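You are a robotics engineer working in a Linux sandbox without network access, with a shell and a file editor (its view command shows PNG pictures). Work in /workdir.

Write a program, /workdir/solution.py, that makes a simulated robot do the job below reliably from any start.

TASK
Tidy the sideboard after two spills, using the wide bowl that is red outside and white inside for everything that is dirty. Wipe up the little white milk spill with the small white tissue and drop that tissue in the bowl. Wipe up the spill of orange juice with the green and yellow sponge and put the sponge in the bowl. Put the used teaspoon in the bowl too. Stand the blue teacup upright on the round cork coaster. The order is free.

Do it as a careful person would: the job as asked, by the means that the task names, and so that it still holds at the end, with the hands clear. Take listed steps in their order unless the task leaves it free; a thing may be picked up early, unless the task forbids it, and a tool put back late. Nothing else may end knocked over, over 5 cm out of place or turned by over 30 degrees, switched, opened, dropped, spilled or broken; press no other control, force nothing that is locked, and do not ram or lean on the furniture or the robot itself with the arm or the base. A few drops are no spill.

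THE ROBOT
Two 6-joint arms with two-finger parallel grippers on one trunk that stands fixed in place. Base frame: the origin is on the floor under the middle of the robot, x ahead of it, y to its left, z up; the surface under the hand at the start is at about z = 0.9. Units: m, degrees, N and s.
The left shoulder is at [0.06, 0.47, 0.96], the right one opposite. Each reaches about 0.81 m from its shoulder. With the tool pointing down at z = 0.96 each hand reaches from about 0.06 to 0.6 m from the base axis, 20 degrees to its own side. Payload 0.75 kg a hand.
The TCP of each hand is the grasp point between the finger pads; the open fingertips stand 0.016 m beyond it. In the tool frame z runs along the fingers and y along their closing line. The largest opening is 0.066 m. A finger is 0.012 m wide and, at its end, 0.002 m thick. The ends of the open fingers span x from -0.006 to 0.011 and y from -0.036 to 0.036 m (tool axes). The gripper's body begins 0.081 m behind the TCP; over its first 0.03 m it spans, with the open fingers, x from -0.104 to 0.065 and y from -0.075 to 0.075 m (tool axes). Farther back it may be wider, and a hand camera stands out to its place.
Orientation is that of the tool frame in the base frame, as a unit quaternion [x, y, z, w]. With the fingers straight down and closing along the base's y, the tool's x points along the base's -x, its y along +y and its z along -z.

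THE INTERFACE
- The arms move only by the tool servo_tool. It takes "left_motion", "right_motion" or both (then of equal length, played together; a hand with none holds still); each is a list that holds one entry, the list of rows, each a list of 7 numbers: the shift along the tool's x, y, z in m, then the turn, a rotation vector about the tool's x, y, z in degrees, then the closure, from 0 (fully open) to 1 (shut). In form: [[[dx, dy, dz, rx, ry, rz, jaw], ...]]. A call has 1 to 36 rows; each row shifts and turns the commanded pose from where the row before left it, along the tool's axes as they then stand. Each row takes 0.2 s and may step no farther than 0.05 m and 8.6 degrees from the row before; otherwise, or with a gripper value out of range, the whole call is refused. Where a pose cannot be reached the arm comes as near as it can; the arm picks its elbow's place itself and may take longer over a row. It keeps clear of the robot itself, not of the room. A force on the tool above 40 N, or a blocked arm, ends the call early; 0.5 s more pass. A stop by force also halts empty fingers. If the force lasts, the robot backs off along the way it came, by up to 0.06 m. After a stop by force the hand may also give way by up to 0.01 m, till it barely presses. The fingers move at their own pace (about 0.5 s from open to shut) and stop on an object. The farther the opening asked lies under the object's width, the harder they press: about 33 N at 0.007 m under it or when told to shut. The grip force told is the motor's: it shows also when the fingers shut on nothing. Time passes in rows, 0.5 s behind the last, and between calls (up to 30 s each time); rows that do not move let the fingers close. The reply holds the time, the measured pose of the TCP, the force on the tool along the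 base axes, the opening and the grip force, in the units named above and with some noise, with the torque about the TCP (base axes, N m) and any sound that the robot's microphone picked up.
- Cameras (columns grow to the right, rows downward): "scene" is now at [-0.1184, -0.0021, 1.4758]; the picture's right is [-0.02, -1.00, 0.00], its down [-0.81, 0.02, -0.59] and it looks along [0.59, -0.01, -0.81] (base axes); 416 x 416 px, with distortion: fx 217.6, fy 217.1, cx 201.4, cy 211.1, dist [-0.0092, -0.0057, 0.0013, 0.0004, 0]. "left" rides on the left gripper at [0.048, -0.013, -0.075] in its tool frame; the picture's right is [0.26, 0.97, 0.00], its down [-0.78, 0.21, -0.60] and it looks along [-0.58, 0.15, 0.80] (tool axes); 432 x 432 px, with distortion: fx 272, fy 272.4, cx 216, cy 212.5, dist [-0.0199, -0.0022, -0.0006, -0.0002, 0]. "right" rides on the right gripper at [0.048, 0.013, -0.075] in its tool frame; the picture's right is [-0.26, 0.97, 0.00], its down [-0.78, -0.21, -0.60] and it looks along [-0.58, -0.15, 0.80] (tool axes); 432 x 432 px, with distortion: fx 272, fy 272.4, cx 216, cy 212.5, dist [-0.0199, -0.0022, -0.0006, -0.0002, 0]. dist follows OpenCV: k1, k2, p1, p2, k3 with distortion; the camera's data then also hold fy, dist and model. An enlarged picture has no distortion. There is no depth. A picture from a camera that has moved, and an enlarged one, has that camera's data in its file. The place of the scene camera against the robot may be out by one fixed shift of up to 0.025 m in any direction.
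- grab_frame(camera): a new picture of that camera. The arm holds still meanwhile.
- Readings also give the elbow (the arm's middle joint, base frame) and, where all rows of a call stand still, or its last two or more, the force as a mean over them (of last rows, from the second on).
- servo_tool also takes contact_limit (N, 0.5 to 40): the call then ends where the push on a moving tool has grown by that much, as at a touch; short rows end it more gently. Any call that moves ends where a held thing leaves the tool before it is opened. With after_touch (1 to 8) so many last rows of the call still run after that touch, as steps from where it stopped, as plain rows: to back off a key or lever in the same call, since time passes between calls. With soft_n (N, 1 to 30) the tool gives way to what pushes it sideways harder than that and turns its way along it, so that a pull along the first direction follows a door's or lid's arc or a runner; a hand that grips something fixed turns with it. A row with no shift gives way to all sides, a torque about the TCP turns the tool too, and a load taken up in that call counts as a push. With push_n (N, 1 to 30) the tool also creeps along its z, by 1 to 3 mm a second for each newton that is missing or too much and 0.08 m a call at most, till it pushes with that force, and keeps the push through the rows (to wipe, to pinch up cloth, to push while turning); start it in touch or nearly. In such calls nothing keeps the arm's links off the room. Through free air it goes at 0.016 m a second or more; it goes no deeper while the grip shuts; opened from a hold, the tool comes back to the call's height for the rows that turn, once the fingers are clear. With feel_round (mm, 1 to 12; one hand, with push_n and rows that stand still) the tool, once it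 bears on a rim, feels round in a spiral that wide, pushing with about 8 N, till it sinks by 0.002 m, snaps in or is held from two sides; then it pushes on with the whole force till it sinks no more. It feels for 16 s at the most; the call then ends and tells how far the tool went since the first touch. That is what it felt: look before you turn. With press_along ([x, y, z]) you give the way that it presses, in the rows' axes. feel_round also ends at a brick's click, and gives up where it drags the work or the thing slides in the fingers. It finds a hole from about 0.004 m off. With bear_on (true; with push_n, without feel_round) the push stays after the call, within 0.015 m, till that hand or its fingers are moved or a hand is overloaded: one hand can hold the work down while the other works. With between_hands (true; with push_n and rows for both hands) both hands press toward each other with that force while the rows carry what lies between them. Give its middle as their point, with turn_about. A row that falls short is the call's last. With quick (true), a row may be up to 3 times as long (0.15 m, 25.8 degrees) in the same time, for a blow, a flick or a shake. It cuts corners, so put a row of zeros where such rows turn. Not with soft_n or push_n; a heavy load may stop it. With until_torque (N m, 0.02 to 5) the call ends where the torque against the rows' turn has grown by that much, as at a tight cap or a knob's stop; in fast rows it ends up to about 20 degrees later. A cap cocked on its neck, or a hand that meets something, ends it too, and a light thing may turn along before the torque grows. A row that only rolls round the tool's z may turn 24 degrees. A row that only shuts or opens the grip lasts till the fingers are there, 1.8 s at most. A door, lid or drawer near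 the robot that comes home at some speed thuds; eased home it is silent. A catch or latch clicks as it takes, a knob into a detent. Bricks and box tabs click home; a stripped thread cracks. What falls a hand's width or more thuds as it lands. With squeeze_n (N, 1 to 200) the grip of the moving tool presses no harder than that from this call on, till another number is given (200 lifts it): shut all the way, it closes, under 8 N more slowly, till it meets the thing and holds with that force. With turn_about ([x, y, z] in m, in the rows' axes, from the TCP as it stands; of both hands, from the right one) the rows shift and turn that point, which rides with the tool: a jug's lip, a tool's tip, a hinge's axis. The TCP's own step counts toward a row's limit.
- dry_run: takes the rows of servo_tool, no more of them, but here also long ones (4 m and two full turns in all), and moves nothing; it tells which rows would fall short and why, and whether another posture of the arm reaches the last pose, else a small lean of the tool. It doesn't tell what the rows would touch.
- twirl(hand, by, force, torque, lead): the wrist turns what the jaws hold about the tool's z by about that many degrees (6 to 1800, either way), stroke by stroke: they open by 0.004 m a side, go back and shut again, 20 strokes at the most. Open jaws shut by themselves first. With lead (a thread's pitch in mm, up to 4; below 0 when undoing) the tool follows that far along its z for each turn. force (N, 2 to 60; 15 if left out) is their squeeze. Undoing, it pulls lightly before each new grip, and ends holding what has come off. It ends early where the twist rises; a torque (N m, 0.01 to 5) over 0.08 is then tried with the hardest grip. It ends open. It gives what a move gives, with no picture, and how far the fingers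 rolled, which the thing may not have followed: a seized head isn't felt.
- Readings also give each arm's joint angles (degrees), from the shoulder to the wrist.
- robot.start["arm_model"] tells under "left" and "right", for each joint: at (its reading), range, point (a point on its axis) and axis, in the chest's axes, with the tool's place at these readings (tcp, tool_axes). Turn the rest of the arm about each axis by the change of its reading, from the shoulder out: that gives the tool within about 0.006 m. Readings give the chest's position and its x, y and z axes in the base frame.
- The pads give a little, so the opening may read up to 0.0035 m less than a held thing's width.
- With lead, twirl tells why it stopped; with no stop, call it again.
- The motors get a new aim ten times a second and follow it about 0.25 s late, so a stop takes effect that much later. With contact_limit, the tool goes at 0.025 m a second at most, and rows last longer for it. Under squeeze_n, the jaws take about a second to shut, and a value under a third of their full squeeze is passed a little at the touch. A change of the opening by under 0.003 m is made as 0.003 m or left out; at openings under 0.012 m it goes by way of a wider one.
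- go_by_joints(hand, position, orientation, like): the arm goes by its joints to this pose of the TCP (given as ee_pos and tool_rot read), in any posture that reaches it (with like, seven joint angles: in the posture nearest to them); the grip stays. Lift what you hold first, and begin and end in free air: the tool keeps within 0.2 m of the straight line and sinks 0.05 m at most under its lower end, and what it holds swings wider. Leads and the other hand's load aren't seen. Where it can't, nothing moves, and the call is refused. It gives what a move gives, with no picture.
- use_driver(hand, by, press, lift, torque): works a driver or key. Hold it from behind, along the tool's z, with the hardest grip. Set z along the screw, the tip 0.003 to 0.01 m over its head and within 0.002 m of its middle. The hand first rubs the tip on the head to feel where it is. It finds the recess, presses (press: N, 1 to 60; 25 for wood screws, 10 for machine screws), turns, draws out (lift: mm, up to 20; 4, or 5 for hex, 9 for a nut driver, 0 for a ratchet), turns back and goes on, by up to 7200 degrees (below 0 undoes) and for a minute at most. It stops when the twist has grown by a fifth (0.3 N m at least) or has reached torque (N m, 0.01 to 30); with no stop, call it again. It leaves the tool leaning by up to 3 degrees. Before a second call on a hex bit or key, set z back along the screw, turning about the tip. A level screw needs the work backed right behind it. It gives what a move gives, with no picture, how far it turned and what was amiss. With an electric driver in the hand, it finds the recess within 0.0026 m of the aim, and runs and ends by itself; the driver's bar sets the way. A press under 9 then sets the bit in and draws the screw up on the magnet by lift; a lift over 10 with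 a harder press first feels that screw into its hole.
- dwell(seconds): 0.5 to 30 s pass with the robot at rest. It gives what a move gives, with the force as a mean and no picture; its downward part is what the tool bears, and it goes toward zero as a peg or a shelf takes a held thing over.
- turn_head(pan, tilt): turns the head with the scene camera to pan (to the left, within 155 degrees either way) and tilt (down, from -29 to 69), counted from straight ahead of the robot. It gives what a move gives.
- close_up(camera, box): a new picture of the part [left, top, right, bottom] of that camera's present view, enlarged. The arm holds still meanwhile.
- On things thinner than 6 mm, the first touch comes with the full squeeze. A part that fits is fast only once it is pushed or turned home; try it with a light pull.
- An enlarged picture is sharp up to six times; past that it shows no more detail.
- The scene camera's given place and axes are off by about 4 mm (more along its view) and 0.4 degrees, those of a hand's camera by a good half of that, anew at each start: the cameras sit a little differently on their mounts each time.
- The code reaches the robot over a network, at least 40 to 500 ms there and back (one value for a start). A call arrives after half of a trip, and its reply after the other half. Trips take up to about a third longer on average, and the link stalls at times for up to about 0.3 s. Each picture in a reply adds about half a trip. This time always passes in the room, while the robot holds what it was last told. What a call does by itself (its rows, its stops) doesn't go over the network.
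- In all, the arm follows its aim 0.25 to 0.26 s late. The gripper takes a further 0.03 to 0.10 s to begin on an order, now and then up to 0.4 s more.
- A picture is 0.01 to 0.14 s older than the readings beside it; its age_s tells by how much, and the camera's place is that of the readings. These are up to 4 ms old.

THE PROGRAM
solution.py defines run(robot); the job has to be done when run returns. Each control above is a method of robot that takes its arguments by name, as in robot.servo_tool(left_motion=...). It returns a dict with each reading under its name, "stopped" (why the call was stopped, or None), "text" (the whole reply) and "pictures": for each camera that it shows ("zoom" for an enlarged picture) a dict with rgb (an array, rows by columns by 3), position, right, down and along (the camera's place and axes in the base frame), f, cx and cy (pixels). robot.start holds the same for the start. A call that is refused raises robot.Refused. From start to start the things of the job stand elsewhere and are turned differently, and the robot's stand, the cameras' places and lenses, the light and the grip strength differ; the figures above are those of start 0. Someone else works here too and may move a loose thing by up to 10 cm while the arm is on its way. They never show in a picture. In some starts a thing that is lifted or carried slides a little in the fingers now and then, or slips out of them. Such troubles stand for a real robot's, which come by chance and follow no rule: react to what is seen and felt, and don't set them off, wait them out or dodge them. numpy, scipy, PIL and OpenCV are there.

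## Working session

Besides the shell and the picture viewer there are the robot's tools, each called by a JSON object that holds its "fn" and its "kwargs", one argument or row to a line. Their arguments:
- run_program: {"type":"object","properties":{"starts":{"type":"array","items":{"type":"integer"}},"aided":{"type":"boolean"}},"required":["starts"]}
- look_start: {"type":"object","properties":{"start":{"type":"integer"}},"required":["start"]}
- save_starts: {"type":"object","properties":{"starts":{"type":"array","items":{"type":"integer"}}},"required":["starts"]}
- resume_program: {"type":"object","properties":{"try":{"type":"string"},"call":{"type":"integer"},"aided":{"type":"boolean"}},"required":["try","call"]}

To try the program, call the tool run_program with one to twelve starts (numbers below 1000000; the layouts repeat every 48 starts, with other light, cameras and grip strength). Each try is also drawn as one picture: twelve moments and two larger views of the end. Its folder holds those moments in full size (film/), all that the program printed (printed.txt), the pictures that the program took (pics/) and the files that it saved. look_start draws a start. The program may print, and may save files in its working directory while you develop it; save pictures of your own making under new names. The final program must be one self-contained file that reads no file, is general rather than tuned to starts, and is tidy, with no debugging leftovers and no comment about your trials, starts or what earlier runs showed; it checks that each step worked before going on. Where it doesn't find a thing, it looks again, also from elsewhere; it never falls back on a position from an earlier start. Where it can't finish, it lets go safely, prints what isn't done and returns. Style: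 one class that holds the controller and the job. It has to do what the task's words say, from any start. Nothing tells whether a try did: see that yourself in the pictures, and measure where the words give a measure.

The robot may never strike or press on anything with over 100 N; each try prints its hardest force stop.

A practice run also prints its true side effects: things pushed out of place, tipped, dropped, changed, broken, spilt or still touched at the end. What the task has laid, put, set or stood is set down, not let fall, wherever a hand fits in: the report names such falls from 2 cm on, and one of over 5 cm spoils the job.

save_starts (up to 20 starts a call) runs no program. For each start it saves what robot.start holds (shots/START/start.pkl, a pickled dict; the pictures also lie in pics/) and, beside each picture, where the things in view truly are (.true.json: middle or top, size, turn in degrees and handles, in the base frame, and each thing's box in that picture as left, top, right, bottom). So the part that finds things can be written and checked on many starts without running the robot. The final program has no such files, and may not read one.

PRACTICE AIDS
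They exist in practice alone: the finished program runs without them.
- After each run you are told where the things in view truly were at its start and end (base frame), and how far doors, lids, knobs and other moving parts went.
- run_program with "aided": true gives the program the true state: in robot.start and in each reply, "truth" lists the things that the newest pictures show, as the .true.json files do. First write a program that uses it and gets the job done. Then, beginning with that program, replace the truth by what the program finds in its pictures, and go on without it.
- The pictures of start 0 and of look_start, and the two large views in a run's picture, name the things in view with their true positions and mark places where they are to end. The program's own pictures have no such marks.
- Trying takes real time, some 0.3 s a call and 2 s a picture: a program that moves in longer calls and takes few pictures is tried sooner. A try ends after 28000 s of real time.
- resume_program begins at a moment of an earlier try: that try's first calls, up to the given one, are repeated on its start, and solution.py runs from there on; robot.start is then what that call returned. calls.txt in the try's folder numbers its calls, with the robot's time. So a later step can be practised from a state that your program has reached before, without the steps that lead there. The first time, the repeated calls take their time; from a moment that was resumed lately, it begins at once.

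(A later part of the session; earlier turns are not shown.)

```bash
cd /workdir; cat src/f_job*
```

```text
    # ------------------------------------------------------------------ taking and putting

    def grasp_strain(self, side, poses, opening, ignore, load=None):
        """The strain at each pose and on the way down to it, with a small price on leaning."""
        return (np.maximum(self.strain(side, poses, opening, load, ignore),
                           self.strain(side, self.shifted(poses, 0.045 * UP), opening, load, ignore))
                + 4 * (poses[:, 4:] ** 2).sum(1))

    def hover(self, side, pose, height):
        """A place over the pose, drawn back toward the shoulder as far as the reach needs."""
        back = -self.toward(self.bearing(side, pose))
        ways = np.array([self.shifted(pose, height * UP + k * back) for k in (0, 0.02, 0.04, 0.07)])
        return ways[(self.strain(side, ways, SPAN / 2, self.load[side]) + np.arange(4)).argmin()]

    def reach_for(self, name, plan):
        """Goes over a thing by the grasp that plan gives, and plans anew if the thing has moved."""
        self.locate(name)
        for _ in range(4):
            spot, grasp = self.things[name], plan()
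            if grasp.cost > TOO_TIGHT:
                raise RuntimeError("the %s is out of reach" % name)
            self.use(grasp.side)
            self.jaw[grasp.side] = 0.0
            self.travel(grasp.side, self.hover(grasp.side, grasp.pose, 0.11))
            self.survey()
            if name not in self.seen:
                self.locate(name)
            view = self.compare(grasp.side)
            if name == "cup" and len(self.handles) != 1:
                self.note_handle(view)
            if np.linalg.norm(self.things[name][:2] - spot[:2]) < 0.02:
                again = plan()
                if again.side == grasp.side and again.cost < TOO_TIGHT:
                    self.handled.add(name)
                    self.jaw[grasp.side] = 1 - again.opening / SPAN
                    self.travel(grasp.side, self.shifted(again.pose, 0.05 * UP), (name, "handle"))
                    return again
        raise RuntimeError("the %s doesn't stay in place" % name)

    def take(self, side, name, squeeze, balls):
        """Shuts the jaws on a thing and lifts it; balls cover it, in the base frame."""
        self.grip(side, 1.0, squeeze_n=squeeze)
        self.grip(side, 1.0)
        if not self.holds(side, name):
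            raise RuntimeError("the jaws shut beside the %s" % name)
        now = self.pose(side)
        balls = np.array(balls, float)
        balls[:, :3] = self.frame(now).inv().apply(balls[:, :3] - now[:3])
        self.load[side] = SimpleNamespace(name=name, balls=balls, pose=now)
        del self.things[name]
        self.lift(side, 0.05)

    def let_go(self, side, opening, away=None):
        """Opens the jaws and leaves upward, or first by the given shift."""
        self.load[side] = None
        self.grip(side, 1 - opening / SPAN, squeeze_n=200)
        if away is not None:
            self.line(side, self.shifted(self.pose(side), away), 0.008)
        self.lift(side, 0.09)

    def over_bowl(self, side, plan, height):
        """Carries the load over the bowl to the pose that plan gives, wherever the bowl is by then."""
        for _ in range(4):
            bowl = self.things["bowl"]
            pose, cost = plan()
            if cost > TOO_TIGHT:
                raise RuntimeError("the bowl is out of reach")
            self.travel(side, self.hover(side, pose, height))
            self.survey()
            if np.linalg.norm(self.things["bowl"][:2] - bowl[:2]) < 0.008:
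                self.line(side, self.shifted(pose, 0.5 * height * UP))
                return pose
        raise RuntimeError("the bowl doesn't stay in place")

    def in_bowl(self, mask):
        """The area of the bowl's inside that this mask covers in the head camera's view."""
        points = self.places(self.chart(self.scene, mask & ~self.scene.hidden, SHAPES["bowl"][1]) > 0.5)
        return (np.linalg.norm(points - self.things["bowl"][:2], axis=1) < 0.086).sum() * CELL ** 2

    def stand_back(self, side):
        self.rest(side)
        self.survey()

    # ------------------------------------------------------------------ the spoon

    def spoon_into_bowl(self, side, end, lean):
        """The best pose to lay the spoon head down in the bowl; end is 1 with its head forward."""
        headings, slopes = np.array(list(product(np.arange(0, 360, 15) * DEG, np.array([28, 20, 10, 0]) * DEG))).T
        middles = (np.r_[self.things["bowl"][:2], TABLE + 0.062]
                   - end * np.c_[np.cos(headings), np.sin(headings), 0 * headings] * np.sin(slopes)[:, None] * 0.06)
        middles[:, 2] += 0.02 * (1 - slopes / slopes.max())
        poses = np.c_[middles, headings, 0 * headings, lean - end * slopes]
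        cost = self.grasp_strain(side, poses, 0.02, ()) + 25 * (slopes.max() - slopes)
        return poses[cost.argmin()], cost.min()

    def spoon_grasp(self):
        x, y, yaw = self.things["spoon"]
        options = []
        for side, end, lean in product(SHOULDER, (1, -1), np.arange(-20, 51, 10) * DEG):
            skews = np.arange(-40, 41, 10) * DEG
            angles = np.c_[yaw + (end < 0) * np.pi + skews, 0 * skews, 0 * skews + lean]
            poses = self.placing([0, 0, FINGERTIP - 0.003], [x, y, TABLE + 0.003 + 0.007 * abs(np.sin(lean))], angles)
            cost = (self.grasp_strain(side, poses, 0.045, ("spoon",)) + 40 * skews ** 2
                    + self.spoon_into_bowl(side, end, lean)[1])
            options.append(SimpleNamespace(side=side, end=end, opening=0.045, pose=poses[cost.argmin()], cost=cost.min()))
        return min(options, key=lambda option: option.cost)

    def clear_spoon(self):
        grasp = self.reach_for("spoon", self.spoon_grasp)
        side, along = grasp.side, self.toward(grasp.pose[3])
        self.descend(side, grasp.pose, feel=0.012)
        middle = np.r_[self.pose(side)[:2], TABLE + 0.008]
        self.take(side, "spoon", 200, [[*middle + k * along, 0.014] for k in (-0.06, -0.03, 0.03, 0.06)])
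        pose = self.over_bowl(side, lambda: self.spoon_into_bowl(side, grasp.end, grasp.pose[5]), 0.11)
        self.descend(side, pose)
        self.let_go(side, 0.022)
        self.stand_back(side)
        if "spoon" in self.seen or self.in_bowl(~self.scene.masks["white"]) < 1e-4:
            raise RuntimeError("the spoon is not in the bowl")
        self.done.add("spoon")

    # ------------------------------------------------------------------ wiping

    def lanes(self, points, heading, pitch, run_out):
        """The corners of a zigzag over the points, with its strokes along the heading."""
        axes = np.array([self.toward(heading)[:2], self.toward(heading + np.pi / 2)[:2]])
        low, high = (points @ axes.T).min(0), (points @ axes.T).max(0)
        count = int((high[1] - low[1]) / pitch) + 1
        offsets = (low[1] + high[1]) / 2 + pitch * (np.arange(count) - (count - 1) / 2)
        ends = [low[0] - run_out, high[0] + run_out]
        return np.array([[end, offset] for k, offset in enumerate(offsets) for end in ends[::(-1) ** k]]) @ axes

    def strokes(self, side, points, pad, angles, opening, load, pitch, run_out):
        """The easiest zigzag of the pad, a point of the tool, over the points; and its strain."""
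        best = None
        for heading in self.bearing(side, points.mean(0)) + np.array([90, 0, 45, 135]) * DEG:
            corners = self.lanes(points, heading, pitch, run_out)
            poses = np.array([self.placing(pad, np.r_[corner, TABLE], angles) for corner in corners])
            cost = self.grasp_strain(side, poses.reshape(-1, 6), opening, (), load).reshape(len(corners), -1).max(0)
            if best is None or cost.min() < best[1] - 2:
                best = poses[:, cost.argmin()], cost.min()
        return best

    def residue(self, name):
        """The places near a spill where the head camera still sees its colour."""
        spill, view = self.spills[name], self.scene
        rgb = cv2.GaussianBlur(self.chart(view, view.rgb, TABLE), (0, 0), 0.8)
        ground = cv2.medianBlur(np.uint8(np.clip(rgb, 0, 255)), 81).astype(np.float32)
        tint = spill.colour - ground
        share = ((rgb - ground) * tint).sum(2) / ((tint ** 2).sum(2) + 1)
        off = np.linalg.norm(rgb - ground - share[..., None] * tint, axis=2) / (np.linalg.norm(tint, axis=2) + 1)
        points = self.places((share > 0.5) & (off < 0.25) & self.open_table(view) & ~spill.glare)
        return points[np.linalg.norm(points - spill.middle, axis=1) < 0.1]

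    def wipe(self, side, name, plan, touch):
        """Wipes a spill with what the hand holds until none of it is left."""
        points = self.spills[name].points
        for _ in range(5):
            poses, cost = plan(points)
            if cost > TOO_TIGHT:
                raise RuntimeError("the %s is out of reach" % name)
            self.travel(side, self.shifted(poses[0], 0.05 * UP))
            self.descend(side, poses[0], feel=0.012 * touch)
            poses = self.shifted(poses, (self.pose(side)[2] - poses[0, 2] - 0.006) * touch * UP)
            for pose in [*poses[1:], *poses[-2::-1]]:
                self.line(side, pose, 0.01)
                self.settle(side, pose, (0, 0, 1 - touch), 1)
            self.lift(side, 0.06)
            self.step_aside(side, self.spills[name].middle)
            self.call("dwell", seconds=6)
            self.survey()
            points = self.residue(name)
            if len(points) * CELL ** 2 < 2e-5:
                self.done.add(name)
                return
        raise RuntimeError("some %s is left" % name)

    def step_aside(self, side, place):
        """Moves the hand low and not far, to where the head camera sees the place."""
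        now = self.pose(side)
        poses = np.array([self.shifted(now, far * self.toward(way) + rise * UP) for far, way, rise
                          in product((0.13, 0.17), np.arange(0, 360, 20) * DEG, (0, 0.04, 0.09))])
        centres, radii = self.balls(side, poses, 0.01, self.load[side])
        sight = self.camera_pose(self.scene)[0] - np.r_[place, TABLE]
        apart = np.linalg.norm(np.cross(centres - np.r_[place, TABLE], sight / np.linalg.norm(sight)), axis=2)
        cost = (self.strain(side, poses, 0.01, self.load[side], margin=0.03) + 60 * (poses[:, 2] - now[2])
                + 1000 * np.maximum(0.085 - (apart - radii).min(1), 0) + 600 * np.maximum(self.front + 0.09 - poses[:, 0], 0))
        self.travel(side, poses[cost.argmin()])

    # ------------------------------------------------------------------ the tissue and the milk

    def tissue_strokes(self, side, points):
        middle = points.mean(0)
        headings = self.bearing(side, middle) + np.array([0, -30, 30, -60, 60, -90, 90]) * DEG
        angles = self.leaning_out(side, middle, headings, np.arange(0, 56, 5) * DEG)
        return self.strokes(side, points, [0, 0, FINGERTIP + 0.002], angles, 0.002, None, 0.016, 0.02)

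    def tissue_into_bowl(self, side):
        bowl = np.r_[self.things["bowl"][:2], TABLE + 0.075]
        angles = self.leaning_out(side, bowl, np.arange(0, 360, 20) * DEG, np.arange(0, 61, 5) * DEG)
        poses = self.placing([0, 0, FINGERTIP + 0.01], bowl, angles)
        cost = self.grasp_strain(side, poses, 0.04, ()) + np.abs(self.wrap(poses[:, 3] - self.bearing(side, bowl)))
        return poses[cost.argmin()], cost.min()

    def tissue_grasp(self):
        options = []
        for side in SHOULDER:
            angles = np.array(list(product(np.arange(0, 360, 15) * DEG, [0], np.arange(0, 46, 5) * DEG)))
            poses = self.placing([0, 0, FINGERTIP], np.r_[self.things["tissue"][:2], TABLE], angles)
            poses[:, 2] += 0.007 * np.sin(poses[:, 5])
            cost = (self.grasp_strain(side, poses, 0.05, ("tissue",)) + self.tissue_into_bowl(side)[1]
                    + np.abs(self.wrap(poses[:, 3] - self.bearing(side, poses))))
            if "milk" in self.spills and "milk" not in self.done:
                spot = self.things.pop("tissue")
                cost += self.tissue_strokes(side, self.spills["milk"].points)[1]
                self.things["tissue"] = spot
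            options.append(SimpleNamespace(side=side, opening=0.05, pose=poses[cost.argmin()], cost=cost.min()))
        return min(options, key=lambda option: option.cost)

    def clear_milk(self):
        grasp = self.reach_for("tissue", self.tissue_grasp)
        side = grasp.side
        self.descend(side, grasp.pose, feel=0.012)
        self.take(side, "tissue", 200, [[*self.things["tissue"][:2], TABLE - 0.01, 0.04]])
        if "milk" not in self.done:
            self.locate("milk")
            self.wipe(side, "milk", lambda points: self.tissue_strokes(side, points), touch=True)
        pose = self.over_bowl(side, lambda: self.tissue_into_bowl(side), 0.1)
        self.line(side, pose)
        self.let_go(side, 0.05)
        self.stand_back(side)
        if "tissue" in self.seen:
            raise RuntimeError("the tissue is not in the bowl")
        self.done.add("tissue")

    # ------------------------------------------------------------------ the sponge and the juice

    def sponge_grasp(self):
        """The sponge is as wide as the jaws, so they slide over a corner and pinch that."""
        x, y, yaw = self.things["sponge"]
        options = []
        for side, a, b, end, lean in product(SHOULDER, (1, -1), (1, -1), (1, -1), np.arange(0, 31, 10) * DEG):
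            long, short = a * self.toward(yaw), b * self.toward(yaw + np.pi / 2)
            out = (long + short) / np.sqrt(2)
            corner = np.array([x, y, TABLE + 0.005 + 0.007 * np.sin(lean)]) + 0.048 * long + 0.0325 * short
            heading = np.arctan2(out[1], out[0]) + (end > 0) * np.pi
            pose = self.placing([0, 0, 0], corner - 0.003 * out + FINGERTIP * np.cos(lean) * UP, [heading, 0, lean])[0]
            cost = self.grasp_strain(side, np.array([pose, self.shifted(pose, -0.031 * out)]), SPAN, ("sponge",)).max()
            wet = [np.linalg.norm(s.points - pose[:2], axis=1).min() for n, s in self.spills.items() if n not in self.done]
            cost += (30 * lean + 150 * max(0.05 - min(wet, default=1), 0) + 300 * max(self.front + 0.04 - pose[0], 0)
                     + 2 * (end < 0) + 30 * np.linalg.norm(self.things["bowl"][:2] - SHOULDER[side][:2]))
            options.append(SimpleNamespace(side=side, end=end, out=out, opening=SPAN, pose=pose, cost=cost))
        return min(options, key=lambda option: option.cost)

    def sponge_into_bowl(self, side, end):
        load = self.load[side]
        headings, dips = np.array(list(product(np.arange(0, 360, 15) * DEG, np.arange(0, 46, 7.5) * DEG))).T
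        angles = np.c_[headings, 0 * headings, load.pose[5] - end * dips]
        poses = self.placing(load.balls[0, :3], np.r_[self.things["bowl"][:2], TABLE + 0.064], angles)
        cost = self.grasp_strain(side, poses, 0.04, ()) + 20 * (dips - 15 * DEG) ** 2
        return poses[cost.argmin()], cost.min()

    def clear_juice(self):
        grasp = self.reach_for("sponge", self.sponge_grasp)
        side, inside = grasp.side, self.shifted(grasp.pose, -0.031 * grasp.out)
        self.descend(side, grasp.pose)
        self.line(side, inside, 0.006)
        self.settle(side, inside)
        self.take(side, "sponge", 200, [[*self.things["sponge"][:2], TABLE + 0.016, 0.045]])
        load = self.load[side]
        if "juice" not in self.done:
            self.locate("juice")
            angles = np.array([[h, 0, load.pose[5] - grasp.end * 15 * DEG] for h in np.arange(0, 360, 15) * DEG])
            pad = load.balls[0, :3] + self.frame(load.pose).inv().apply(-0.0125 * UP)
            self.wipe(side, "juice", lambda points: self.strokes(side, points, pad, angles, 0.01, load, 0.035, 0.015), touch=False)
        pose = self.over_bowl(side, lambda: self.sponge_into_bowl(side, grasp.end), 0.09)
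        self.descend(side, pose)
        self.let_go(side, SPAN, 0.02 * UP - 0.015 * grasp.end * self.toward(pose[3]))
        self.stand_back(side)
        if self.in_bowl(self.scene.masks["green"] | self.scene.masks["yellow"]) < 0.003:
            raise RuntimeError("the sponge is not in the bowl")
        self.things.pop("sponge", None)
        self.done.add("sponge")

    # ------------------------------------------------------------------ the cup

    def rim_poses(self, side, place, hand, lean, headings):
        """Poses that pinch the rim of a cup at this place, with the cup to the tool's left (1) or right."""
        across = np.c_[-np.sin(headings), np.cos(headings), 0 * headings]
        points = np.r_[place[:2], place[2] + 0.05] - hand * 0.04 * across
        return np.c_[points, headings, 0 * headings + hand * 8 * DEG, 0 * headings + lean]

    def rim_choice(self, side, place, hand, lean, ignore):
        poses = self.rim_poses(side, place, hand, lean, self.bearing(side, place) + np.arange(-120, 121, 12) * DEG)
        cost = self.grasp_strain(side, poses, 0.04, ignore) + 10 * lean ** 2
        cost += np.abs(self.wrap(poses[:, 3] - self.bearing(side, place)))
        return poses[cost.argmin()], cost.min()

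    def cup_place(self):
        on_coaster = np.linalg.norm(self.things["cup"][:2] - self.things["coaster"][:2]) < 0.04
        return np.r_[self.things["cup"][:2], TABLE + 0.006 * on_coaster]

    def cup_grasp(self):
        """The grasp that brings the cup to the coaster, or to a free spot for the other arm."""
        grips = list(product(SHOULDER, (1, -1), np.arange(0, 51, 10) * DEG))
        coaster = np.r_[self.things["coaster"][:2], TABLE + 0.006]
        picks = {grip: self.rim_choice(grip[0], self.cup_place(), *grip[1:], ("cup", "coaster")) for grip in grips}
        away = ("cup", "handle", "coaster")
        puts = {grip: self.rim_choice(grip[0], coaster, *grip[1:], away)[1] for grip in grips}
        ways = [(picks[grip][1] + puts[grip], grip, None) for grip in grips]
        firsts = [grip for grip in grips if picks[grip][1] < TOO_TIGHT]
        seconds = [grip for grip in grips if puts[grip] < TOO_TIGHT]
        if seconds and min(way[0] for way in ways) > RELAY_PRICE:
            for x, y in product(np.arange(self.front + 0.09, self.back - 0.07, 0.035), np.arange(-0.2, 0.21, 0.035)):
                spot = np.array([x, y, TABLE])
                if min(gap.min() for gap in self.gaps(spot + [[0, 0, 0.01], [0, 0, 0.055]], 0.045, ("cup", "handle"))) > 0.02:
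                    there = {grip: self.rim_choice(grip[0], spot, *grip[1:], away)[1] for grip in set(firsts + seconds)}
                    onward = RELAY_PRICE + min(there[grip] + puts[grip] for grip in seconds)
                    ways += [(picks[grip][1] + there[grip] + onward, grip, spot) for grip in firsts]
        cost, grip, relay = min(ways, key=lambda way: way[0])
        return SimpleNamespace(side=grip[0], hand=grip[1], relay=relay, opening=0.04, pose=picks[grip][0],
                               cost=cost if relay is None else cost / 2)

    def move_cup(self):
        """Takes the cup by its rim and stands it on the coaster, or on the way to it."""
        grasp = self.reach_for("cup", self.cup_grasp)
        side, centre = grasp.side, self.cup_place()
        self.descend(side, grasp.pose)
        balls = [[*centre + 0.035 * UP, 0.04]] + [[*centre + 0.045 * UP + 0.057 * self.toward(h), 0.014] for h in self.handles]
        self.take(side, "cup", 25, balls)
        for _ in range(4):
            place = np.r_[self.things["coaster"][:2], TABLE + 0.006] if grasp.relay is None else grasp.relay
            pose = self.rim_choice(side, place, grasp.hand, grasp.pose[5], ("coaster",))[0]
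            self.travel(side, self.shifted(pose, 0.04 * UP), ("coaster",))
            self.survey()
            if grasp.relay is not None or np.linalg.norm(self.things["coaster"][:2] - place[:2]) < 0.015:
                break
        self.descend(side, pose, feel=0.02)
        self.things["cup"] = place * [1, 1, 0]
        self.handles = []
        self.let_go(side, 0.04)
        self.stand_back(side)

    def stand_cup(self):
        self.locate("coaster")
        for _ in range(4):
            self.locate("cup")
            if np.linalg.norm(self.things["cup"][:2] - self.things["coaster"][:2]) < 0.018:
                self.done.add("cup")
                return
            self.move_cup()
        raise RuntimeError("the cup is not on the coaster")

    # ------------------------------------------------------------------ the job

    def recover(self):
        """Puts down what a hand still holds and takes both arms away."""
        for side in SHOULDER:
            load = self.load[side]
            if load:
                self.load[side] = None
            self.lift(side, 0.03) if self.pose(side)[2] < TABLE + 0.1 else None
            self.grip(side, 0.4, squeeze_n=200)
            if self.pose(side)[2] < TABLE + 0.15:
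                self.lift(side, 0.09)
            self.rest(side)

    def run(self):
        steps = {"spoon": self.clear_spoon, "tissue": self.clear_milk, "sponge": self.clear_juice, "cup": self.stand_cup}
        troubles = {}
        self.prepare()
        for _ in range(2):
            for name, step in steps.items():
                for _ in range(3):
                    if name not in self.done:
                        try:
                            step()
                        except RuntimeError as trouble:
                            troubles[name] = trouble
                            self.recover()
        for name in steps:
            if name not in self.done:
                print("Not done: the %s, as %s." % (name, troubles[name]))


def run(robot):
    SideboardJob(robot).run()
```

View /workdir/runs/015_start9/film.png

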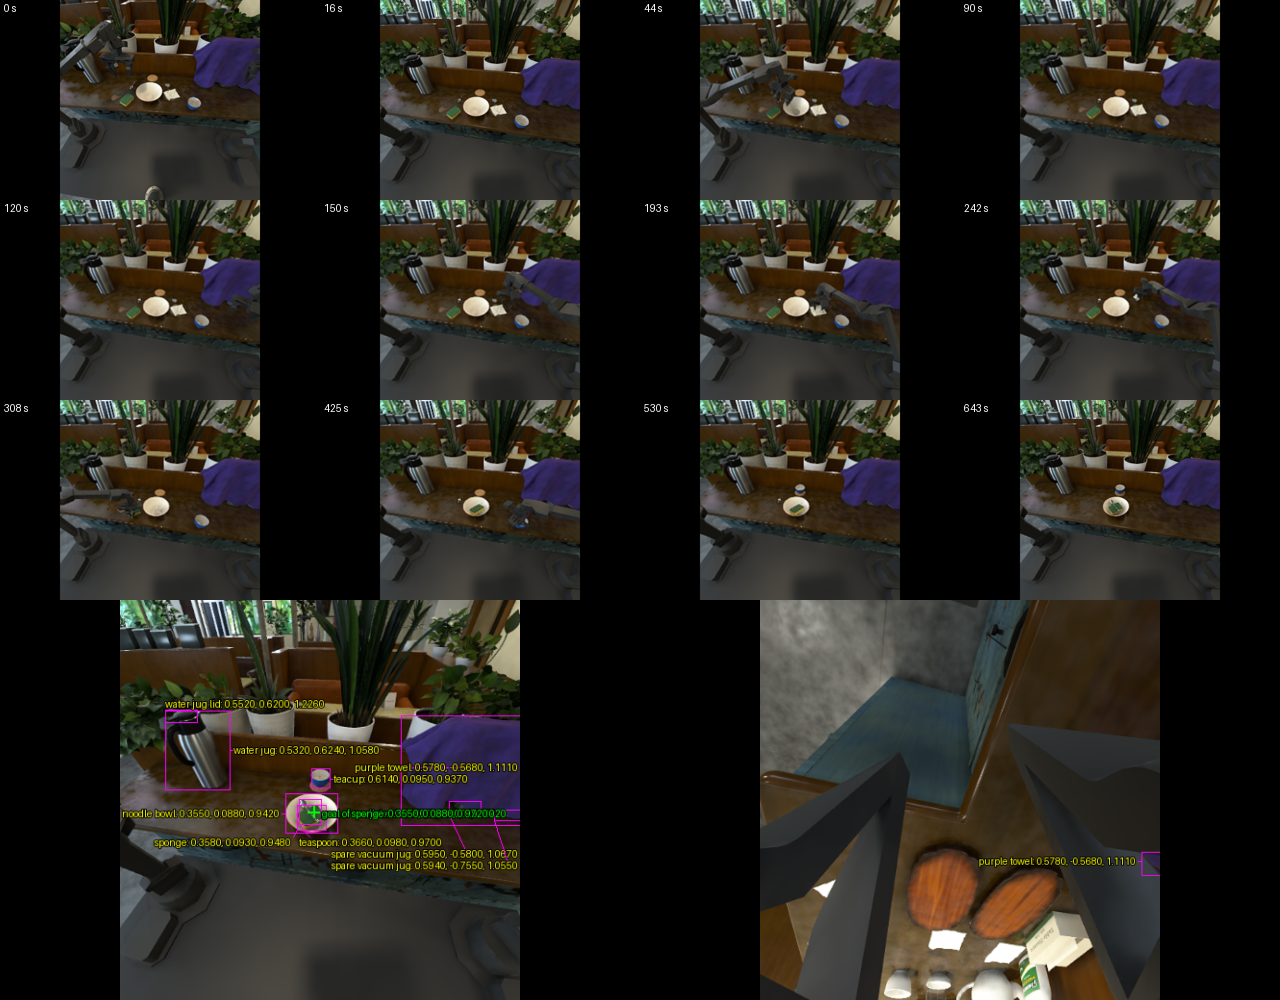

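```bash
cd /workdir; cut -c1-210 runs/015_start9/log.txt | grep -v " line " | head -150
```

```text
   9.7 #8 map_room  -> front 0.208 jugs [array([0.536, 0.661])]
  15.2 #14 map_room  -> front 0.207 jugs [array([0.538, 0.661])]
  22.1 #15 travel left [0.225 0.338 1.113 h-39 r0 l0] ->  @[0.227 0.338 1.112 h-38 r-0 l-0] g0.0659 F[ 9. -5.  9.]
  22.1 #18 survey  -> bowl[ 0.347  0.102 -0.974] coaster[ 0.598  0.108 -1.054] cup[ 0.291 -0.216  0.763] sponge[0.304 0.274 2.659] spoon[ 0.355 -0.087 -1.117] tissue[ 0.406 -0.074  0.   ] milk[ 0.513 -0.04 ]14 
  25.4 #20 compare left -> scene [  0.2   0.2  -0.2  18.9  -3.9 -21. ] arm [-0.2 -0.2  0.7  0.3  0.6  0.8] n11
  28.9 #21 travel left [0.314 0.233 1.182 h-78 r0 l0] ->  @[0.312 0.236 1.180 h-77 r0 l0] g0.0659 F[-11.  11. -13.]
  28.9 #24 survey  -> bowl[ 0.343  0.094 -0.127] coaster[0.587 0.101 0.013] cup[ 0.289 -0.209  0.102] sponge[0.306 0.261 2.653] spoon[ 0.352 -0.083 -1.152] tissue[ 0.402 -0.073  0.   ] milk[ 0.513 -0.04 ]14 jui
  32.3 #26 compare left -> scene [  0.4   0.2  -0.1  21.7  -5.1 -21.4] arm [-0.4 -0.1  0.4  0.6  1.1  0.3] n18
  37.1 #27 travel left [0.178 0.250 1.165 h5 r-0 l0] ->  @[0.178 0.249 1.163 h5 r1 l-0] g0.0659 F[  6. -10.  10.]
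  37.1 #30 survey  -> bowl[ 0.347  0.096 -3.082] coaster[0.59  0.102 0.055] cup[ 0.292 -0.207  0.043] sponge[0.309 0.262 2.651] spoon[ 0.353 -0.083 -1.117] tissue[ 0.404 -0.072  0.   ] milk[ 0.513 -0.04 ]14 jui
  40.5 #32 compare left -> scene [  0.5   0.2  -0.1  20.5  -6.2 -22.3] arm [-0.4 -0.2  0.7  0.5  1.   0.2] n20
  43.7 #33 travel left [0.255 0.143 1.113 h-28 r-0 l0] ->  @[0.253 0.146 1.113 h-27 r0 l-0] g0.0659 F[-8. 11. -7.]
  43.7 #36 survey  -> bowl[0.345 0.095 0.325] coaster[ 0.588  0.103 -0.052] cup[ 0.29  -0.207 -0.006] sponge[0.308 0.262 2.653] spoon[ 0.352 -0.083 -1.117] tissue[ 0.402 -0.072  0.   ] milk[ 0.513 -0.04 ]14 jui
  47.0 #38 compare left -> scene [  0.4   0.2  -0.1  20.9  -7.6 -21.9] arm [-0.5 -0.3  0.8  0.4  0.7  0.1] n23
  52.8 #39 travel left [0.170 0.660 1.160 h60 r0 l0] ->  @[0.168 0.658 1.154 h60 r-1 l-1] g0.0659 F[ -4.  -7. -12.]
  57.6 #40 travel right [0.223 -0.286 1.113 h48 r0 l0] ->  @[0.223 -0.286 1.115 h48 r-0 l0] g0.0659 F[ 1. -1.  6.]
  57.6 #43 survey  -> bowl[ 0.345  0.093 -2.523] coaster[ 0.588  0.1   -0.019] cup[ 0.291 -0.209  0.047] sponge[0.308 0.26  2.654] spoon[ 0.353 -0.083 -1.152] tissue[ 0.403 -0.074  0.   ] milk[ 0.513 -0.04 ]14 
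  61.0 #45 compare right -> scene [  0.3   0.4  -0.1  21.5 -13.1 -19.3] arm [ 0.8  1.9  1.4 -0.4 -3.2 -1.4] n30
  64.6 #46 travel right [0.311 -0.119 1.130 h88 r-8 l16] ->  @[0.308 -0.120 1.128 h88 r-8 l15] g0.0659 F[-10. -11.  -9.]
  64.6 #49 survey  -> bowl[0.346 0.087 2.427] coaster[0.589 0.093 0.062] cup[ 0.292 -0.217  0.271] sponge[0.308 0.254 2.651] spoon[ 0.353 -0.092 -1.117] tissue[ 0.403 -0.081  0.   ] milk[ 0.513 -0.04 ]14 juice[
  68.0 #51 compare right -> scene [  0.3   0.4  -0.1  23.2 -14.  -18.3] arm [ 1.2  1.1  0.7 -1.2 -1.3 -1.6] n32
  73.3 #52 travel right [0.162 -0.223 1.165 h2 r0 l0] ->  @[0.164 -0.217 1.160 h2 r-1 l1] g0.0659 F[ 6. 10.  8.]
  73.3 #55 survey  -> bowl[0.348 0.086 0.045] coaster[ 0.59   0.093 -0.062] cup[ 0.294 -0.218 -0.093] sponge[0.309 0.253 2.652] spoon[ 0.355 -0.093 -1.117] tissue[ 0.405 -0.082  0.   ] milk[ 0.513 -0.04 ]14 jui
  76.7 #57 compare right -> scene [  0.4   0.4  -0.2  21.7 -14.  -18.1] arm [ 1.2  1.   1.1 -1.  -1.6 -1.5] n33
  80.2 #58 travel right [0.240 -0.021 1.076 h38 r8 l16] ->  @[0.237 -0.025 1.069 h37 r6 l16] g0.0659 F[ -6. -14.  -6.]
  80.2 #61 survey  -> bowl[0.346 0.086 0.015] coaster[0.588 0.092 0.018] cup[ 0.291 -0.218 -0.047] sponge[0.308 0.253 2.649] spoon[0.498 0.241 2.793] milk[ 0.513 -0.04 ]14 juice[0.332 0.386]25
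  83.5 #63 compare right -> scene [  0.3   0.4  -0.2  21.  -14.9 -18. ] arm [ 0.9  0.5  0.9 -1.2 -0.7 -2. ] n35
  90.5 #64 travel right [0.170 -0.660 1.160 h-60 r0 l0] ->  @[0.168 -0.660 1.160 h-60 r1 l0] g0.0659 F[ -3.   7. -11.]
  90.5 #64 map_room  -> front 0.213 jugs [array([0.529, 0.635])]
  90.5 #67 survey  -> bowl[0.346 0.085 0.89 ] coaster[ 0.588  0.091 -0.01 ] cup[ 0.291 -0.22   0.143] sponge[0.308 0.252 2.65 ] spoon[ 0.353 -0.095 -1.117] tissue[ 0.403 -0.084  0.   ] milk[ 0.506 -0.052]13 jui
  90.5 #70 survey  -> bowl[ 0.346  0.085 -0.271] coaster[ 0.588  0.091 -0.047] cup[ 0.291 -0.22  -0.104] sponge[0.308 0.252 2.65 ] spoon[ 0.353 -0.095 -1.117] tissue[ 0.403 -0.084  0.   ] milk[ 0.506 -0.052]13 
  90.5 #70 !! reach_for: RuntimeError('the spoon is out of reach')
  98.6 #72 recover  -> 
  98.6 #75 survey  -> bowl[0.346 0.085 2.249] coaster[0.588 0.091 0.02 ] cup[ 0.291 -0.22   0.059] sponge[0.308 0.252 2.65 ] spoon[ 0.353 -0.095 -1.117] tissue[ 0.403 -0.084  0.   ] milk[ 0.506 -0.052]13 juice[
  98.6 #75 !! reach_for: RuntimeError('the spoon is out of reach')
 104.2 #77 recover  -> 
 104.2 #80 survey  -> bowl[ 0.346  0.085 -0.441] coaster[ 0.588  0.091 -0.055] cup[ 0.291 -0.22  -0.14 ] sponge[0.308 0.252 2.651] spoon[ 0.353 -0.095 -1.117] tissue[ 0.403 -0.084  0.   ] milk[ 0.506 -0.052]13 
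 104.2 #80 !! reach_for: RuntimeError('the spoon is out of reach')
 109.8 #82 recover  -> 
 109.8 #85 survey  -> bowl[ 0.346  0.085 -1.898] coaster[0.588 0.091 0.026] cup[ 0.291 -0.22   0.136] sponge[0.308 0.252 2.651] spoon[ 0.353 -0.095 -1.117] tissue[ 0.403 -0.084  0.   ] milk[ 0.506 -0.052]13 jui
 124.1 #87 travel right [0.379 -0.113 1.027 h195 r0 l10] ->  @[0.378 -0.117 1.024 h-165 r1 l10] g0.0659 F[-15. -16.  -9.]
 124.1 #90 survey  -> bowl[0.346 0.085 2.958] coaster[0.588 0.091 0.047] cup[ 0.291 -0.22  -0.144] sponge[0.308 0.252 2.651] spoon[ 0.353 -0.095 -1.117] tissue[ 0.402 -0.083  0.   ] milk[ 0.506 -0.052]13 juice[
 127.6 #92 compare right -> scene [  0.3   0.4  -0.2  21.  -14.9 -18. ] arm [ 0.9  0.5  0.9 -1.2 -0.7 -2. ] n35
 131.1 #93 travel right [0.404 -0.082 0.967 h195 r0 l10] (tissue, handle) ->  @[0.405 -0.084 0.964 h-165 r1 l10] g0.0499 F[-19. -18.  -7.]
 131.1 #93 reach_for tissue  -> {side=right opening=0.050 pose=[0.404 -0.082 0.917 h195 r0 l10] cost=26.306}
 138.9 #100 descend right [0.404 -0.082 0.917 h195 r0 l10] -> True @[0.404 -0.083 0.918 h-165 r1 l11] g0.0499 F[-2. -2. -5.]
 142.5 #102 !! take: RuntimeError('the jaws shut beside the tissue')
 145.8 #104 lift right 0.030 ->  @[0.391 -0.096 0.934 h-165 r1 l12] g0.0000 F[20. 20.  3.]
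 150.2 #106 lift right 0.090 ->  @[0.368 -0.121 1.012 h-165 r2 l13] g0.0400 F[17. 18.  3.]
 161.8 #108 travel right [0.170 -0.660 1.160 h-60 r0 l0] ->  @[0.170 -0.660 1.159 h-60 r1 l-0] g0.0400 F[ -3.   7. -10.]
 161.8 #108 recover  -> 
 161.8 #111 survey  -> bowl[0.346 0.085 0.645] coaster[ 0.588  0.091 -0.062] cup[ 0.291 -0.22  -0.098] sponge[0.308 0.252 2.651] spoon[ 0.353 -0.095 -1.117] tissue[ 0.402 -0.083  0.   ] milk[ 0.506 -0.052]13 ju
 176.2 #113 travel right [0.378 -0.112 1.027 h195 r0 l10] ->  @[0.378 -0.111 1.025 h-165 r1 l10] g0.0659 F[-16. -16.  -9.]
 176.2 #116 survey  -> bowl[ 0.346  0.085 -1.013] coaster[0.588 0.091 0.035] cup[ 0.291 -0.22   0.104] sponge[0.308 0.252 2.65 ] spoon[ 0.353 -0.095 -1.117] tissue[ 0.4   -0.082  0.   ] milk[ 0.506 -0.052]13 ju
 179.7 #118 compare right -> scene [  0.3   0.4  -0.2  21.  -14.9 -18. ] arm [ 0.9  0.5  0.9 -1.2 -0.7 -2. ] n35
 183.5 #119 travel right [0.403 -0.081 0.967 h195 r0 l10] (tissue, handle) ->  @[0.402 -0.082 0.965 h-165 r1 l10] g0.0499 F[-19. -19.  -6.]
 183.5 #119 reach_for tissue  -> {side=right opening=0.050 pose=[0.403 -0.081 0.917 h195 r0 l10] cost=28.027} cpu3.1
 193.3 #128 descend right [0.403 -0.081 0.917 h195 r0 l10] -> True @[0.402 -0.081 0.910 h-165 r-0 l11] g0.0499 F[-18. -17.  -3.]
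 203.4 #131 lift right 0.050 ->  @[0.390 -0.095 0.945 h-165 r1 l12] g0.0022 F[18. 18.  1.]
 203.4 #131 take right tissue 200 ((0.400, -0.082, 0.890, 0.040)) ->  @[0.390 -0.095 0.945 h-165 r1 l12] g0.0022 F[18. 18.  1.]
 203.4 #134 survey  -> bowl[ 0.346  0.085 -0.511] coaster[0.588 0.091 0.062] cup[ 0.291 -0.22  -0.021] sponge[0.308 0.252 2.651] spoon[0.496 0.239 2.793] milk[ 0.506 -0.052]13 juice[0.336 0.361]23
 215.0 #136 travel right [0.541 -0.075 0.966 h13 r13 l21] ->  @[0.541 -0.076 0.958 h14 r12 l20] g0.0022 F[1. 2. 2.]
 222.5 #143 descend right [0.541 -0.075 0.916 h13 r13 l21] -> True @[0.540 -0.074 0.916 h13 r13 l21] g0.0022 F[ 0.  1. -2.]
 244.1 #154 lift right 0.060 ->  @[0.544 -0.073 0.972 h12 r13 l22] g0.0022 F[-8. -8. -8.]
 246.5 #155 travel right [0.413 -0.182 0.972 h12 r13 l22] ->  @[0.416 -0.181 0.962 h12 r12 l20] g0.0022 F[12. 11.  1.]
 246.5 #155 step_aside right [ 0.506 -0.052] ->  @[0.416 -0.181 0.962 h12 r12 l20] g0.0022 F[12. 11.  1.]
 253.3 #159 survey  -> bowl[0.346 0.085 1.11 ] coaster[0.588 0.091 0.062] cup[ 0.291 -0.22  -0.302] sponge[0.308 0.252 2.651] spoon[0.496 0.239 2.793] milk[ 0.506 -0.052]13 juice[0.336 0.361]23
 253.3 #159 residue milk -> []
 259.8 #160 travel right [0.321 0.037 1.098 h60 r2 l30] ->  @[0.323 0.036 1.092 h59 r1 l29] g0.0022 F[-10. -19. -12.]
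 259.8 #163 survey  -> bowl[0.346 0.085 2.661] coaster[ 0.588  0.09  -0.012] cup[ 0.291 -0.22  -0.276] sponge[0.308 0.252 2.65 ] spoon[0.496 0.239 2.793] juice[0.336 0.361]23
 263.7 #164 over_bowl right  0.100 -> [0.340 0.073 0.998 h60 r2 l30]
 269.9 #167 lift right 0.090 ->  @[0.327 0.044 1.063 h60 r0 l27] g0.0499 F[11. 21.  7.]
 269.9 #167 let_go right 0.050 ->  @[0.327 0.044 1.063 h60 r0 l27] g0.0499 F[11. 21.  7.]
 276.8 #168 travel right [0.170 -0.660 1.160 h-60 r0 l0] ->  @[0.172 -0.660 1.159 h-60 r1 l0] g0.0499 F[ -3.   7. -11.]
 276.8 #171 survey  -> bowl[0.346 0.085 0.485] coaster[ 0.588  0.091 -0.047] cup[ 0.291 -0.22  -0.147] sponge[0.308 0.252 2.65 ] spoon[0.496 0.239 2.793] juice[0.336 0.361]23
 276.8 #171 clear_milk  ->  cpu7.2
 276.8 #174 survey  -> bowl[ 0.346  0.085 -1.154] coaster[ 0.588  0.091 -0.062] cup[ 0.291 -0.22   0.062] sponge[0.308 0.252 2.65 ] spoon[0.496 0.239 2.793] juice[0.336 0.361]23
 288.4 #175 travel left [0.253 0.246 1.031 h17 r0 l0] ->  @[0.256 0.248 1.035 h17 r-1 l0] g0.0659 F[1. 2. 5.]
 288.4 #178 survey  -> bowl[ 0.346  0.085 -2.512] coaster[ 0.588  0.091 -0.061] cup[ 0.291 -0.22  -0.101] sponge[0.307 0.25  2.645] juice[0.336 0.361]23
 291.7 #180 compare left -> scene [  0.3   0.4  -0.2  20.8 -15.  -18.2] arm [-0.8  0.3  0.6  0.2  0.1 -0.1] n36
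 294.3 #181 travel left [0.252 0.244 0.971 h17 r0 l0] (sponge, handle) ->  @[0.254 0.244 0.975 h17 r-1 l0] g0.0659 F[ 2. -1.  6.]
 294.3 #181 reach_for sponge  -> {side=left end=1 out=[-0.959 -0.285  0.   ] opening=0.066 pose=[0.252 0.244 0.921 h17 r0 l0] cost=15.725}
 302.2 #188 descend left [0.252 0.244 0.921 h17 r0 l0] -> False @[0.252 0.245 0.920 h16 r0 l-0] g0.0659 F[ 1. -0.  7.]
 311.6 #193 lift left 0.050 ->  @[0.283 0.253 0.967 h17 r1 l-1] g0.0102 F[ 1. -1. -9.]
 311.6 #193 take left sponge 200 ((0.307, 0.249, 0.916, 0.045)) ->  @[0.283 0.253 0.967 h17 r1 l-1] g0.0102 F[ 1. -1. -9.]
 311.6 #196 survey  -> bowl[0.345 0.084 1.036] coaster[ 0.588  0.09  -0.058] cup[ 0.291 -0.22   0.058] juice[0.336 0.361]23
 315.4 #197 travel left [0.317 0.321 0.974 h0 r0 l-15] ->  @[0.315 0.321 0.975 h0 r-1 l-15] g0.0102 F[-12.   5.  -5.]
 322.3 #203 descend left [0.317 0.321 0.924 h0 r0 l-15] -> False @[0.318 0.320 0.924 h-0 r0 l-15] g0.0102 F[-1.  0.  9.]
 341.2 #213 lift left 0.060 ->  @[0.314 0.326 0.980 h1 r2 l-17] g0.0102 F[ 0. -0. -8.]
 343.5 #214 travel left [0.437 0.370 0.980 h1 r2 l-17] ->  @[0.434 0.370 0.982 h1 r1 l-18] g0.0102 F[-16.   2.  -5.]
 343.5 #214 step_aside left [0.336 0.361] ->  @[0.434 0.370 0.982 h1 r1 l-18] g0.0102 F[-16.   2.  -5.]
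 350.3 #218 survey  -> bowl[ 0.345  0.084 -2.42 ] coaster[ 0.588  0.09  -0.011] cup[ 0.291 -0.22  -0.102] spoon[0.496 0.239 2.793] juice[0.336 0.361]23
 350.3 #218 residue juice -> []
 357.7 #219 travel left [0.314 0.110 1.066 h0 r0 l-15] ->  @[0.314 0.110 1.067 h-0 r-0 l-15] g0.0099 F[-13.  14.  -9.]
 357.7 #222 survey  -> bowl[0.346 0.084 0.581] coaster[0.589 0.091 0.062] cup[ 0.291 -0.22   0.27 ] 
 361.3 #223 over_bowl left  0.090 -> [0.326 0.093 0.976 h0 r0 l-15]
 368.1 #229 descend left [0.326 0.093 0.976 h0 r0 l-15] -> False @[0.325 0.093 0.976 h-0 r0 l-15] g0.0099 F[ 2. -2.  6.]
 374.4 #232 lift left 0.090 ->  @[0.303 0.102 1.055 h-0 r3 l-18] g0.0659 F[ 0. -1. -7.]
 374.4 #232 let_go left 0.066 [-0.015  0.     0.02 ] ->  @[0.303 0.102 1.055 h-0 r3 l-18] g0.0659 F[ 0. -1. -7.]
 378.7 #233 travel left [0.170 0.660 1.160 h60 r0 l0] ->  @[0.170 0.664 1.153 h60 r-1 l-3] g0.0659 F[ 2.  1. -5.]
 378.7 #236 survey  -> bowl[ 0.345  0.084 -1.74 ] coaster[0.588 0.09  0.036] cup[ 0.291 -0.22   0.01 ] sponge[0.363 0.085 2.388] spoon[0.496 0.239 2.793] 
 378.7 #236 in_bowl arr(416, 1236) -> 0.006
 378.7 #236 clear_juice  ->  cpu5.8
 378.7 #239 survey  -> bowl[0.345 0.084 1.661] coaster[0.588 0.09  0.062] cup[ 0.291 -0.22   0.099] spoon[0.496 0.239 2.793] 
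 378.7 #242 survey  -> bowl[ 0.345  0.084 -2.344] coaster[ 0.588  0.09  -0.063] cup[ 0.291 -0.22  -0.147] spoon[0.496 0.239 2.793] 
 378.7 #245 survey  -> bowl[0.345 0.084 1.093] coaster[0.588 0.09  0.046] cup[ 0.291 -0.22  -0.097] spoon[0.496 0.239 2.793] 
 393.6 #246 travel right [0.262 -0.193 1.060 h47 r-8 l0] ->  @[0.258 -0.194 1.058 h48 r-9 l-1] g0.0659 F[-6. -9. -4.]
 393.6 #249 survey  -> bowl[0.345 0.084 1.69 ] coaster[ 0.588  0.091 -0.062] spoon[0.496 0.239 2.793] 
 393.6 #252 survey  -> bowl[ 0.345  0.084 -2.946] coaster[ 0.588  0.09  -0.063] spoon[0.496 0.239 2.793] 
 403.1 #253 travel right [0.170 -0.660 1.160 h-60 r0 l0] ->  @[0.172 -0.658 1.159 h-60 r0 l0] g0.0659 F[ -4.   7. -11.]
 403.1 #256 survey  -> bowl[0.345 0.084 2.246] coaster[0.588 0.09  0.072] cup[ 0.291 -0.22   0.02 ] spoon[0.496 0.239 2.793] 
 406.5 #258 compare right -> scene [  0.3   0.4  -0.2  20.8 -15.  -18.2] arm [ 0.9  0.4  0.9 -1.3 -0.7 -2. ] n36
 414.6 #259 travel right [0.262 -0.193 1.000 h47 r-8 l0] (cup, handle) ->  @[0.259 -0.200 0.997 h47 r-9 l-0] g0.0397 F[-7. -9. -3.]
 414.6 #259 reach_for cup  -> {side=right hand=-1 relay=[ 0.303 -0.095  0.9  ] opening=0.040 pose=[0.262 -0.193 0.950 h47 r-8 l0] cost=15.661} cpu7.0
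 422.2 #266 descend right [0.262 -0.193 0.950 h47 r-8 l0] -> True @[0.261 -0.193 0.953 h47 r-8 l0] g0.0397 F[-4. -6. -2.]
 428.3 #269 lift right 0.050 ->  @[0.261 -0.194 0.994 h47 r-9 l-2] g0.0022 F[  1.   1. -10.]
 428.3 #269 take right cup 25 ((0.291, -0.220, 0.935, 0.040), (0.348, -0.228, 0.945, 0.014)) ->  @[0.261 -0.194 0.994 h47 r-9 l-2] g0.0022 F[  1.   1. -10.]
 430.8 #270 travel right [0.269 -0.073 0.990 h57 r-8 l0] (coaster) ->  @[0.274 -0.074 0.970 h57 r-9 l-3] g0.0022 F[ 9. 18.  1.]
 430.8 #273 survey  -> bowl[ 0.345  0.084 -1.028] coaster[0.588 0.09  0.026] spoon[0.496 0.239 2.793] 
 439.3 #279 descend right [0.269 -0.073 0.950 h57 r-8 l0] -> True @[0.269 -0.072 0.952 h57 r-8 l1] g0.0022 F[ -8. -10.   6.]
 443.6 #281 lift right 0.090 ->  @[0.275 -0.071 1.020 h56 r-8 l-1] g0.0403 F[ 2.  1. -7.]
 443.6 #281 let_go right 0.040 ->  @[0.275 -0.071 1.020 h56 r-8 l-1] g0.0403 F[ 2.  1. -7.]
 449.7 #282 travel right [0.170 -0.660 1.160 h-60 r0 l0] ->  @[0.170 -0.659 1.157 h-60 r0 l-0] g0.0403 F[ -3.   7. -10.]
 449.7 #285 survey  -> bowl[ 0.345  0.084 -0.989] coaster[ 0.588  0.091 -0.071] cup[ 0.297 -0.1   -0.033] spoon[0.496 0.239 2.793] 
 449.7 #288 survey  -> bowl[0.345 0.084 0.468] coaster[ 0.588  0.09  -0.027] cup[ 0.297 -0.1   -0.021] spoon[0.496 0.239 2.793] 
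 449.7 #291 survey  -> bowl[0.345 0.084 2.157] coaster[0.588 0.09  0.017] cup[ 0.297 -0.1   -0.02 ] spoon[0.496 0.239 2.793] 
 463.3 #292 travel left [0.254 -0.096 1.060 h-67 r8 l30] ->  @[0.251 -0.093 1.059 h-67 r8 l30] g0.0659 F[-7. 22. -9.]
 463.3 #295 survey  ->  
 463.3 #298 survey  ->  
 474.8 #299 travel left [0.170 0.660 1.160 h60 r0 l0] ->  @[0.168 0.659 1.154 h60 r-1 l-1] g0.0659 F[ -3.  -7. -11.]
 474.8 #302 survey  -> bowl[ 0.345  0.084 -0.569] coaster[0.588 0.09  0.046] cup[ 0.297 -0.1   -0.046] spoon[0.496 0.239 2.793] 
 478.1 #304 compare left -> scene [  0.3   0.4  -0.2  20.8 -15.  -18.2] arm [-0.8  0.3  0.6  0.2  0.1 -0.1] n36
 486.8 #305 travel left [0.260 -0.115 1.000 h-67 r8 l30] (cup, handle) ->  @[0.259 -0.114 0.999 h-67 r8 l30] g0.0397 F[-6. 21. -7.]
 486.8 #305 reach_for cup  -> {side=left hand=1 relay=None opening=0.040 pose=[0.260 -0.115 0.950 h-67 r8 l30] cost=9.147} cpu4.0
 494.6 #312 descend left [0.260 -0.115 0.950 h-67 r8 l30] -> False @[0.262 -0.114 0.948 h-67 r8 l30] g0.0397 F[ 1. -3.  6.]
 500.9 #315 lift left 0.050 ->  @[0.262 -0.112 0.982 h-67 r8 l28] g0.0035 F[-5. 13. -9.]
 500.9 #315 take left cup 25 ((0.297, -0.100, 0.935, 0.040), (0.354, -0.096, 0.945, 0.014)) ->  @[0.262 -0.112 0.982 h-67 r8 l28] g0.0035 F[-5. 13. -9.]
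 506.2 #316 travel left [0.553 0.070 0.996 h-60 r8 l30] (coaster) ->  @[0.551 0.074 0.994 h-59 r7 l29] g0.0029 F[-21.  15.  -8.]
 506.2 #319 survey  -> bowl[0.345 0.084 0.961] spoon[0.499 0.236 2.827] 
 518.8 #329 descend left [0.553 0.070 0.956 h-60 r8 l30] -> True @[0.554 0.069 0.950 h-60 r8 l30] g0.0029 F[-1.  1. -1.]
 523.0 #331 lift left 0.090 ->  @[0.539 0.080 1.019 h-61 r7 l27] g0.0400 F[ 1.  1. -8.]
 523.0 #331 let_go left 0.040 ->  @[0.539 0.080 1.019 h-61 r7 l27] g0.0400 F[ 1.  1. -8.]
 530.2 #332 travel left [0.170 0.660 1.160 h60 r0 l0] ->  @[0.166 0.659 1.157 h60 r-1 l-1] g0.0400 F[ -3.  -6. -11.]
 530.2 #335 survey  -> bowl[0.345 0.084 1.721] coaster[ 0.586  0.09  -0.114] cup[0.594 0.091 0.427] spoon[0.496 0.239 2.793] 
 530.2 #338 survey  -> bowl[0.345 0.084 2.946] coaster[ 0.586  0.09  -0.241] cup[0.594 0.091 0.574] spoon[0.496 0.239 2.793] 
 530.2 #338 stand_cup  ->  cpu16.7
 530.2 #341 survey  -> bowl[0.345 0.084 1.001] coaster[ 0.586  0.09  -0.534] spoon[0.496 0.239 2.793] 
 541.6 #342 travel left [0.463 0.257 1.027 h340 r0 l-10] ->  @[0.461 0.262 1.029 h-20 r-0 l-10] g0.0659 F[-17.   9.  -8.]
 541.6 #345 survey  -> bowl[0.345 0.084 1.335] coaster[ 0.586  0.09  -0.329] spoon[0.499 0.238 2.758] 
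 544.8 #347 compare left -> scene [  0.3   0.4  -0.2  20.8 -15.  -18.2] arm [-0.8  0.3  0.6  0.2  0.1 -0.1] n36
```

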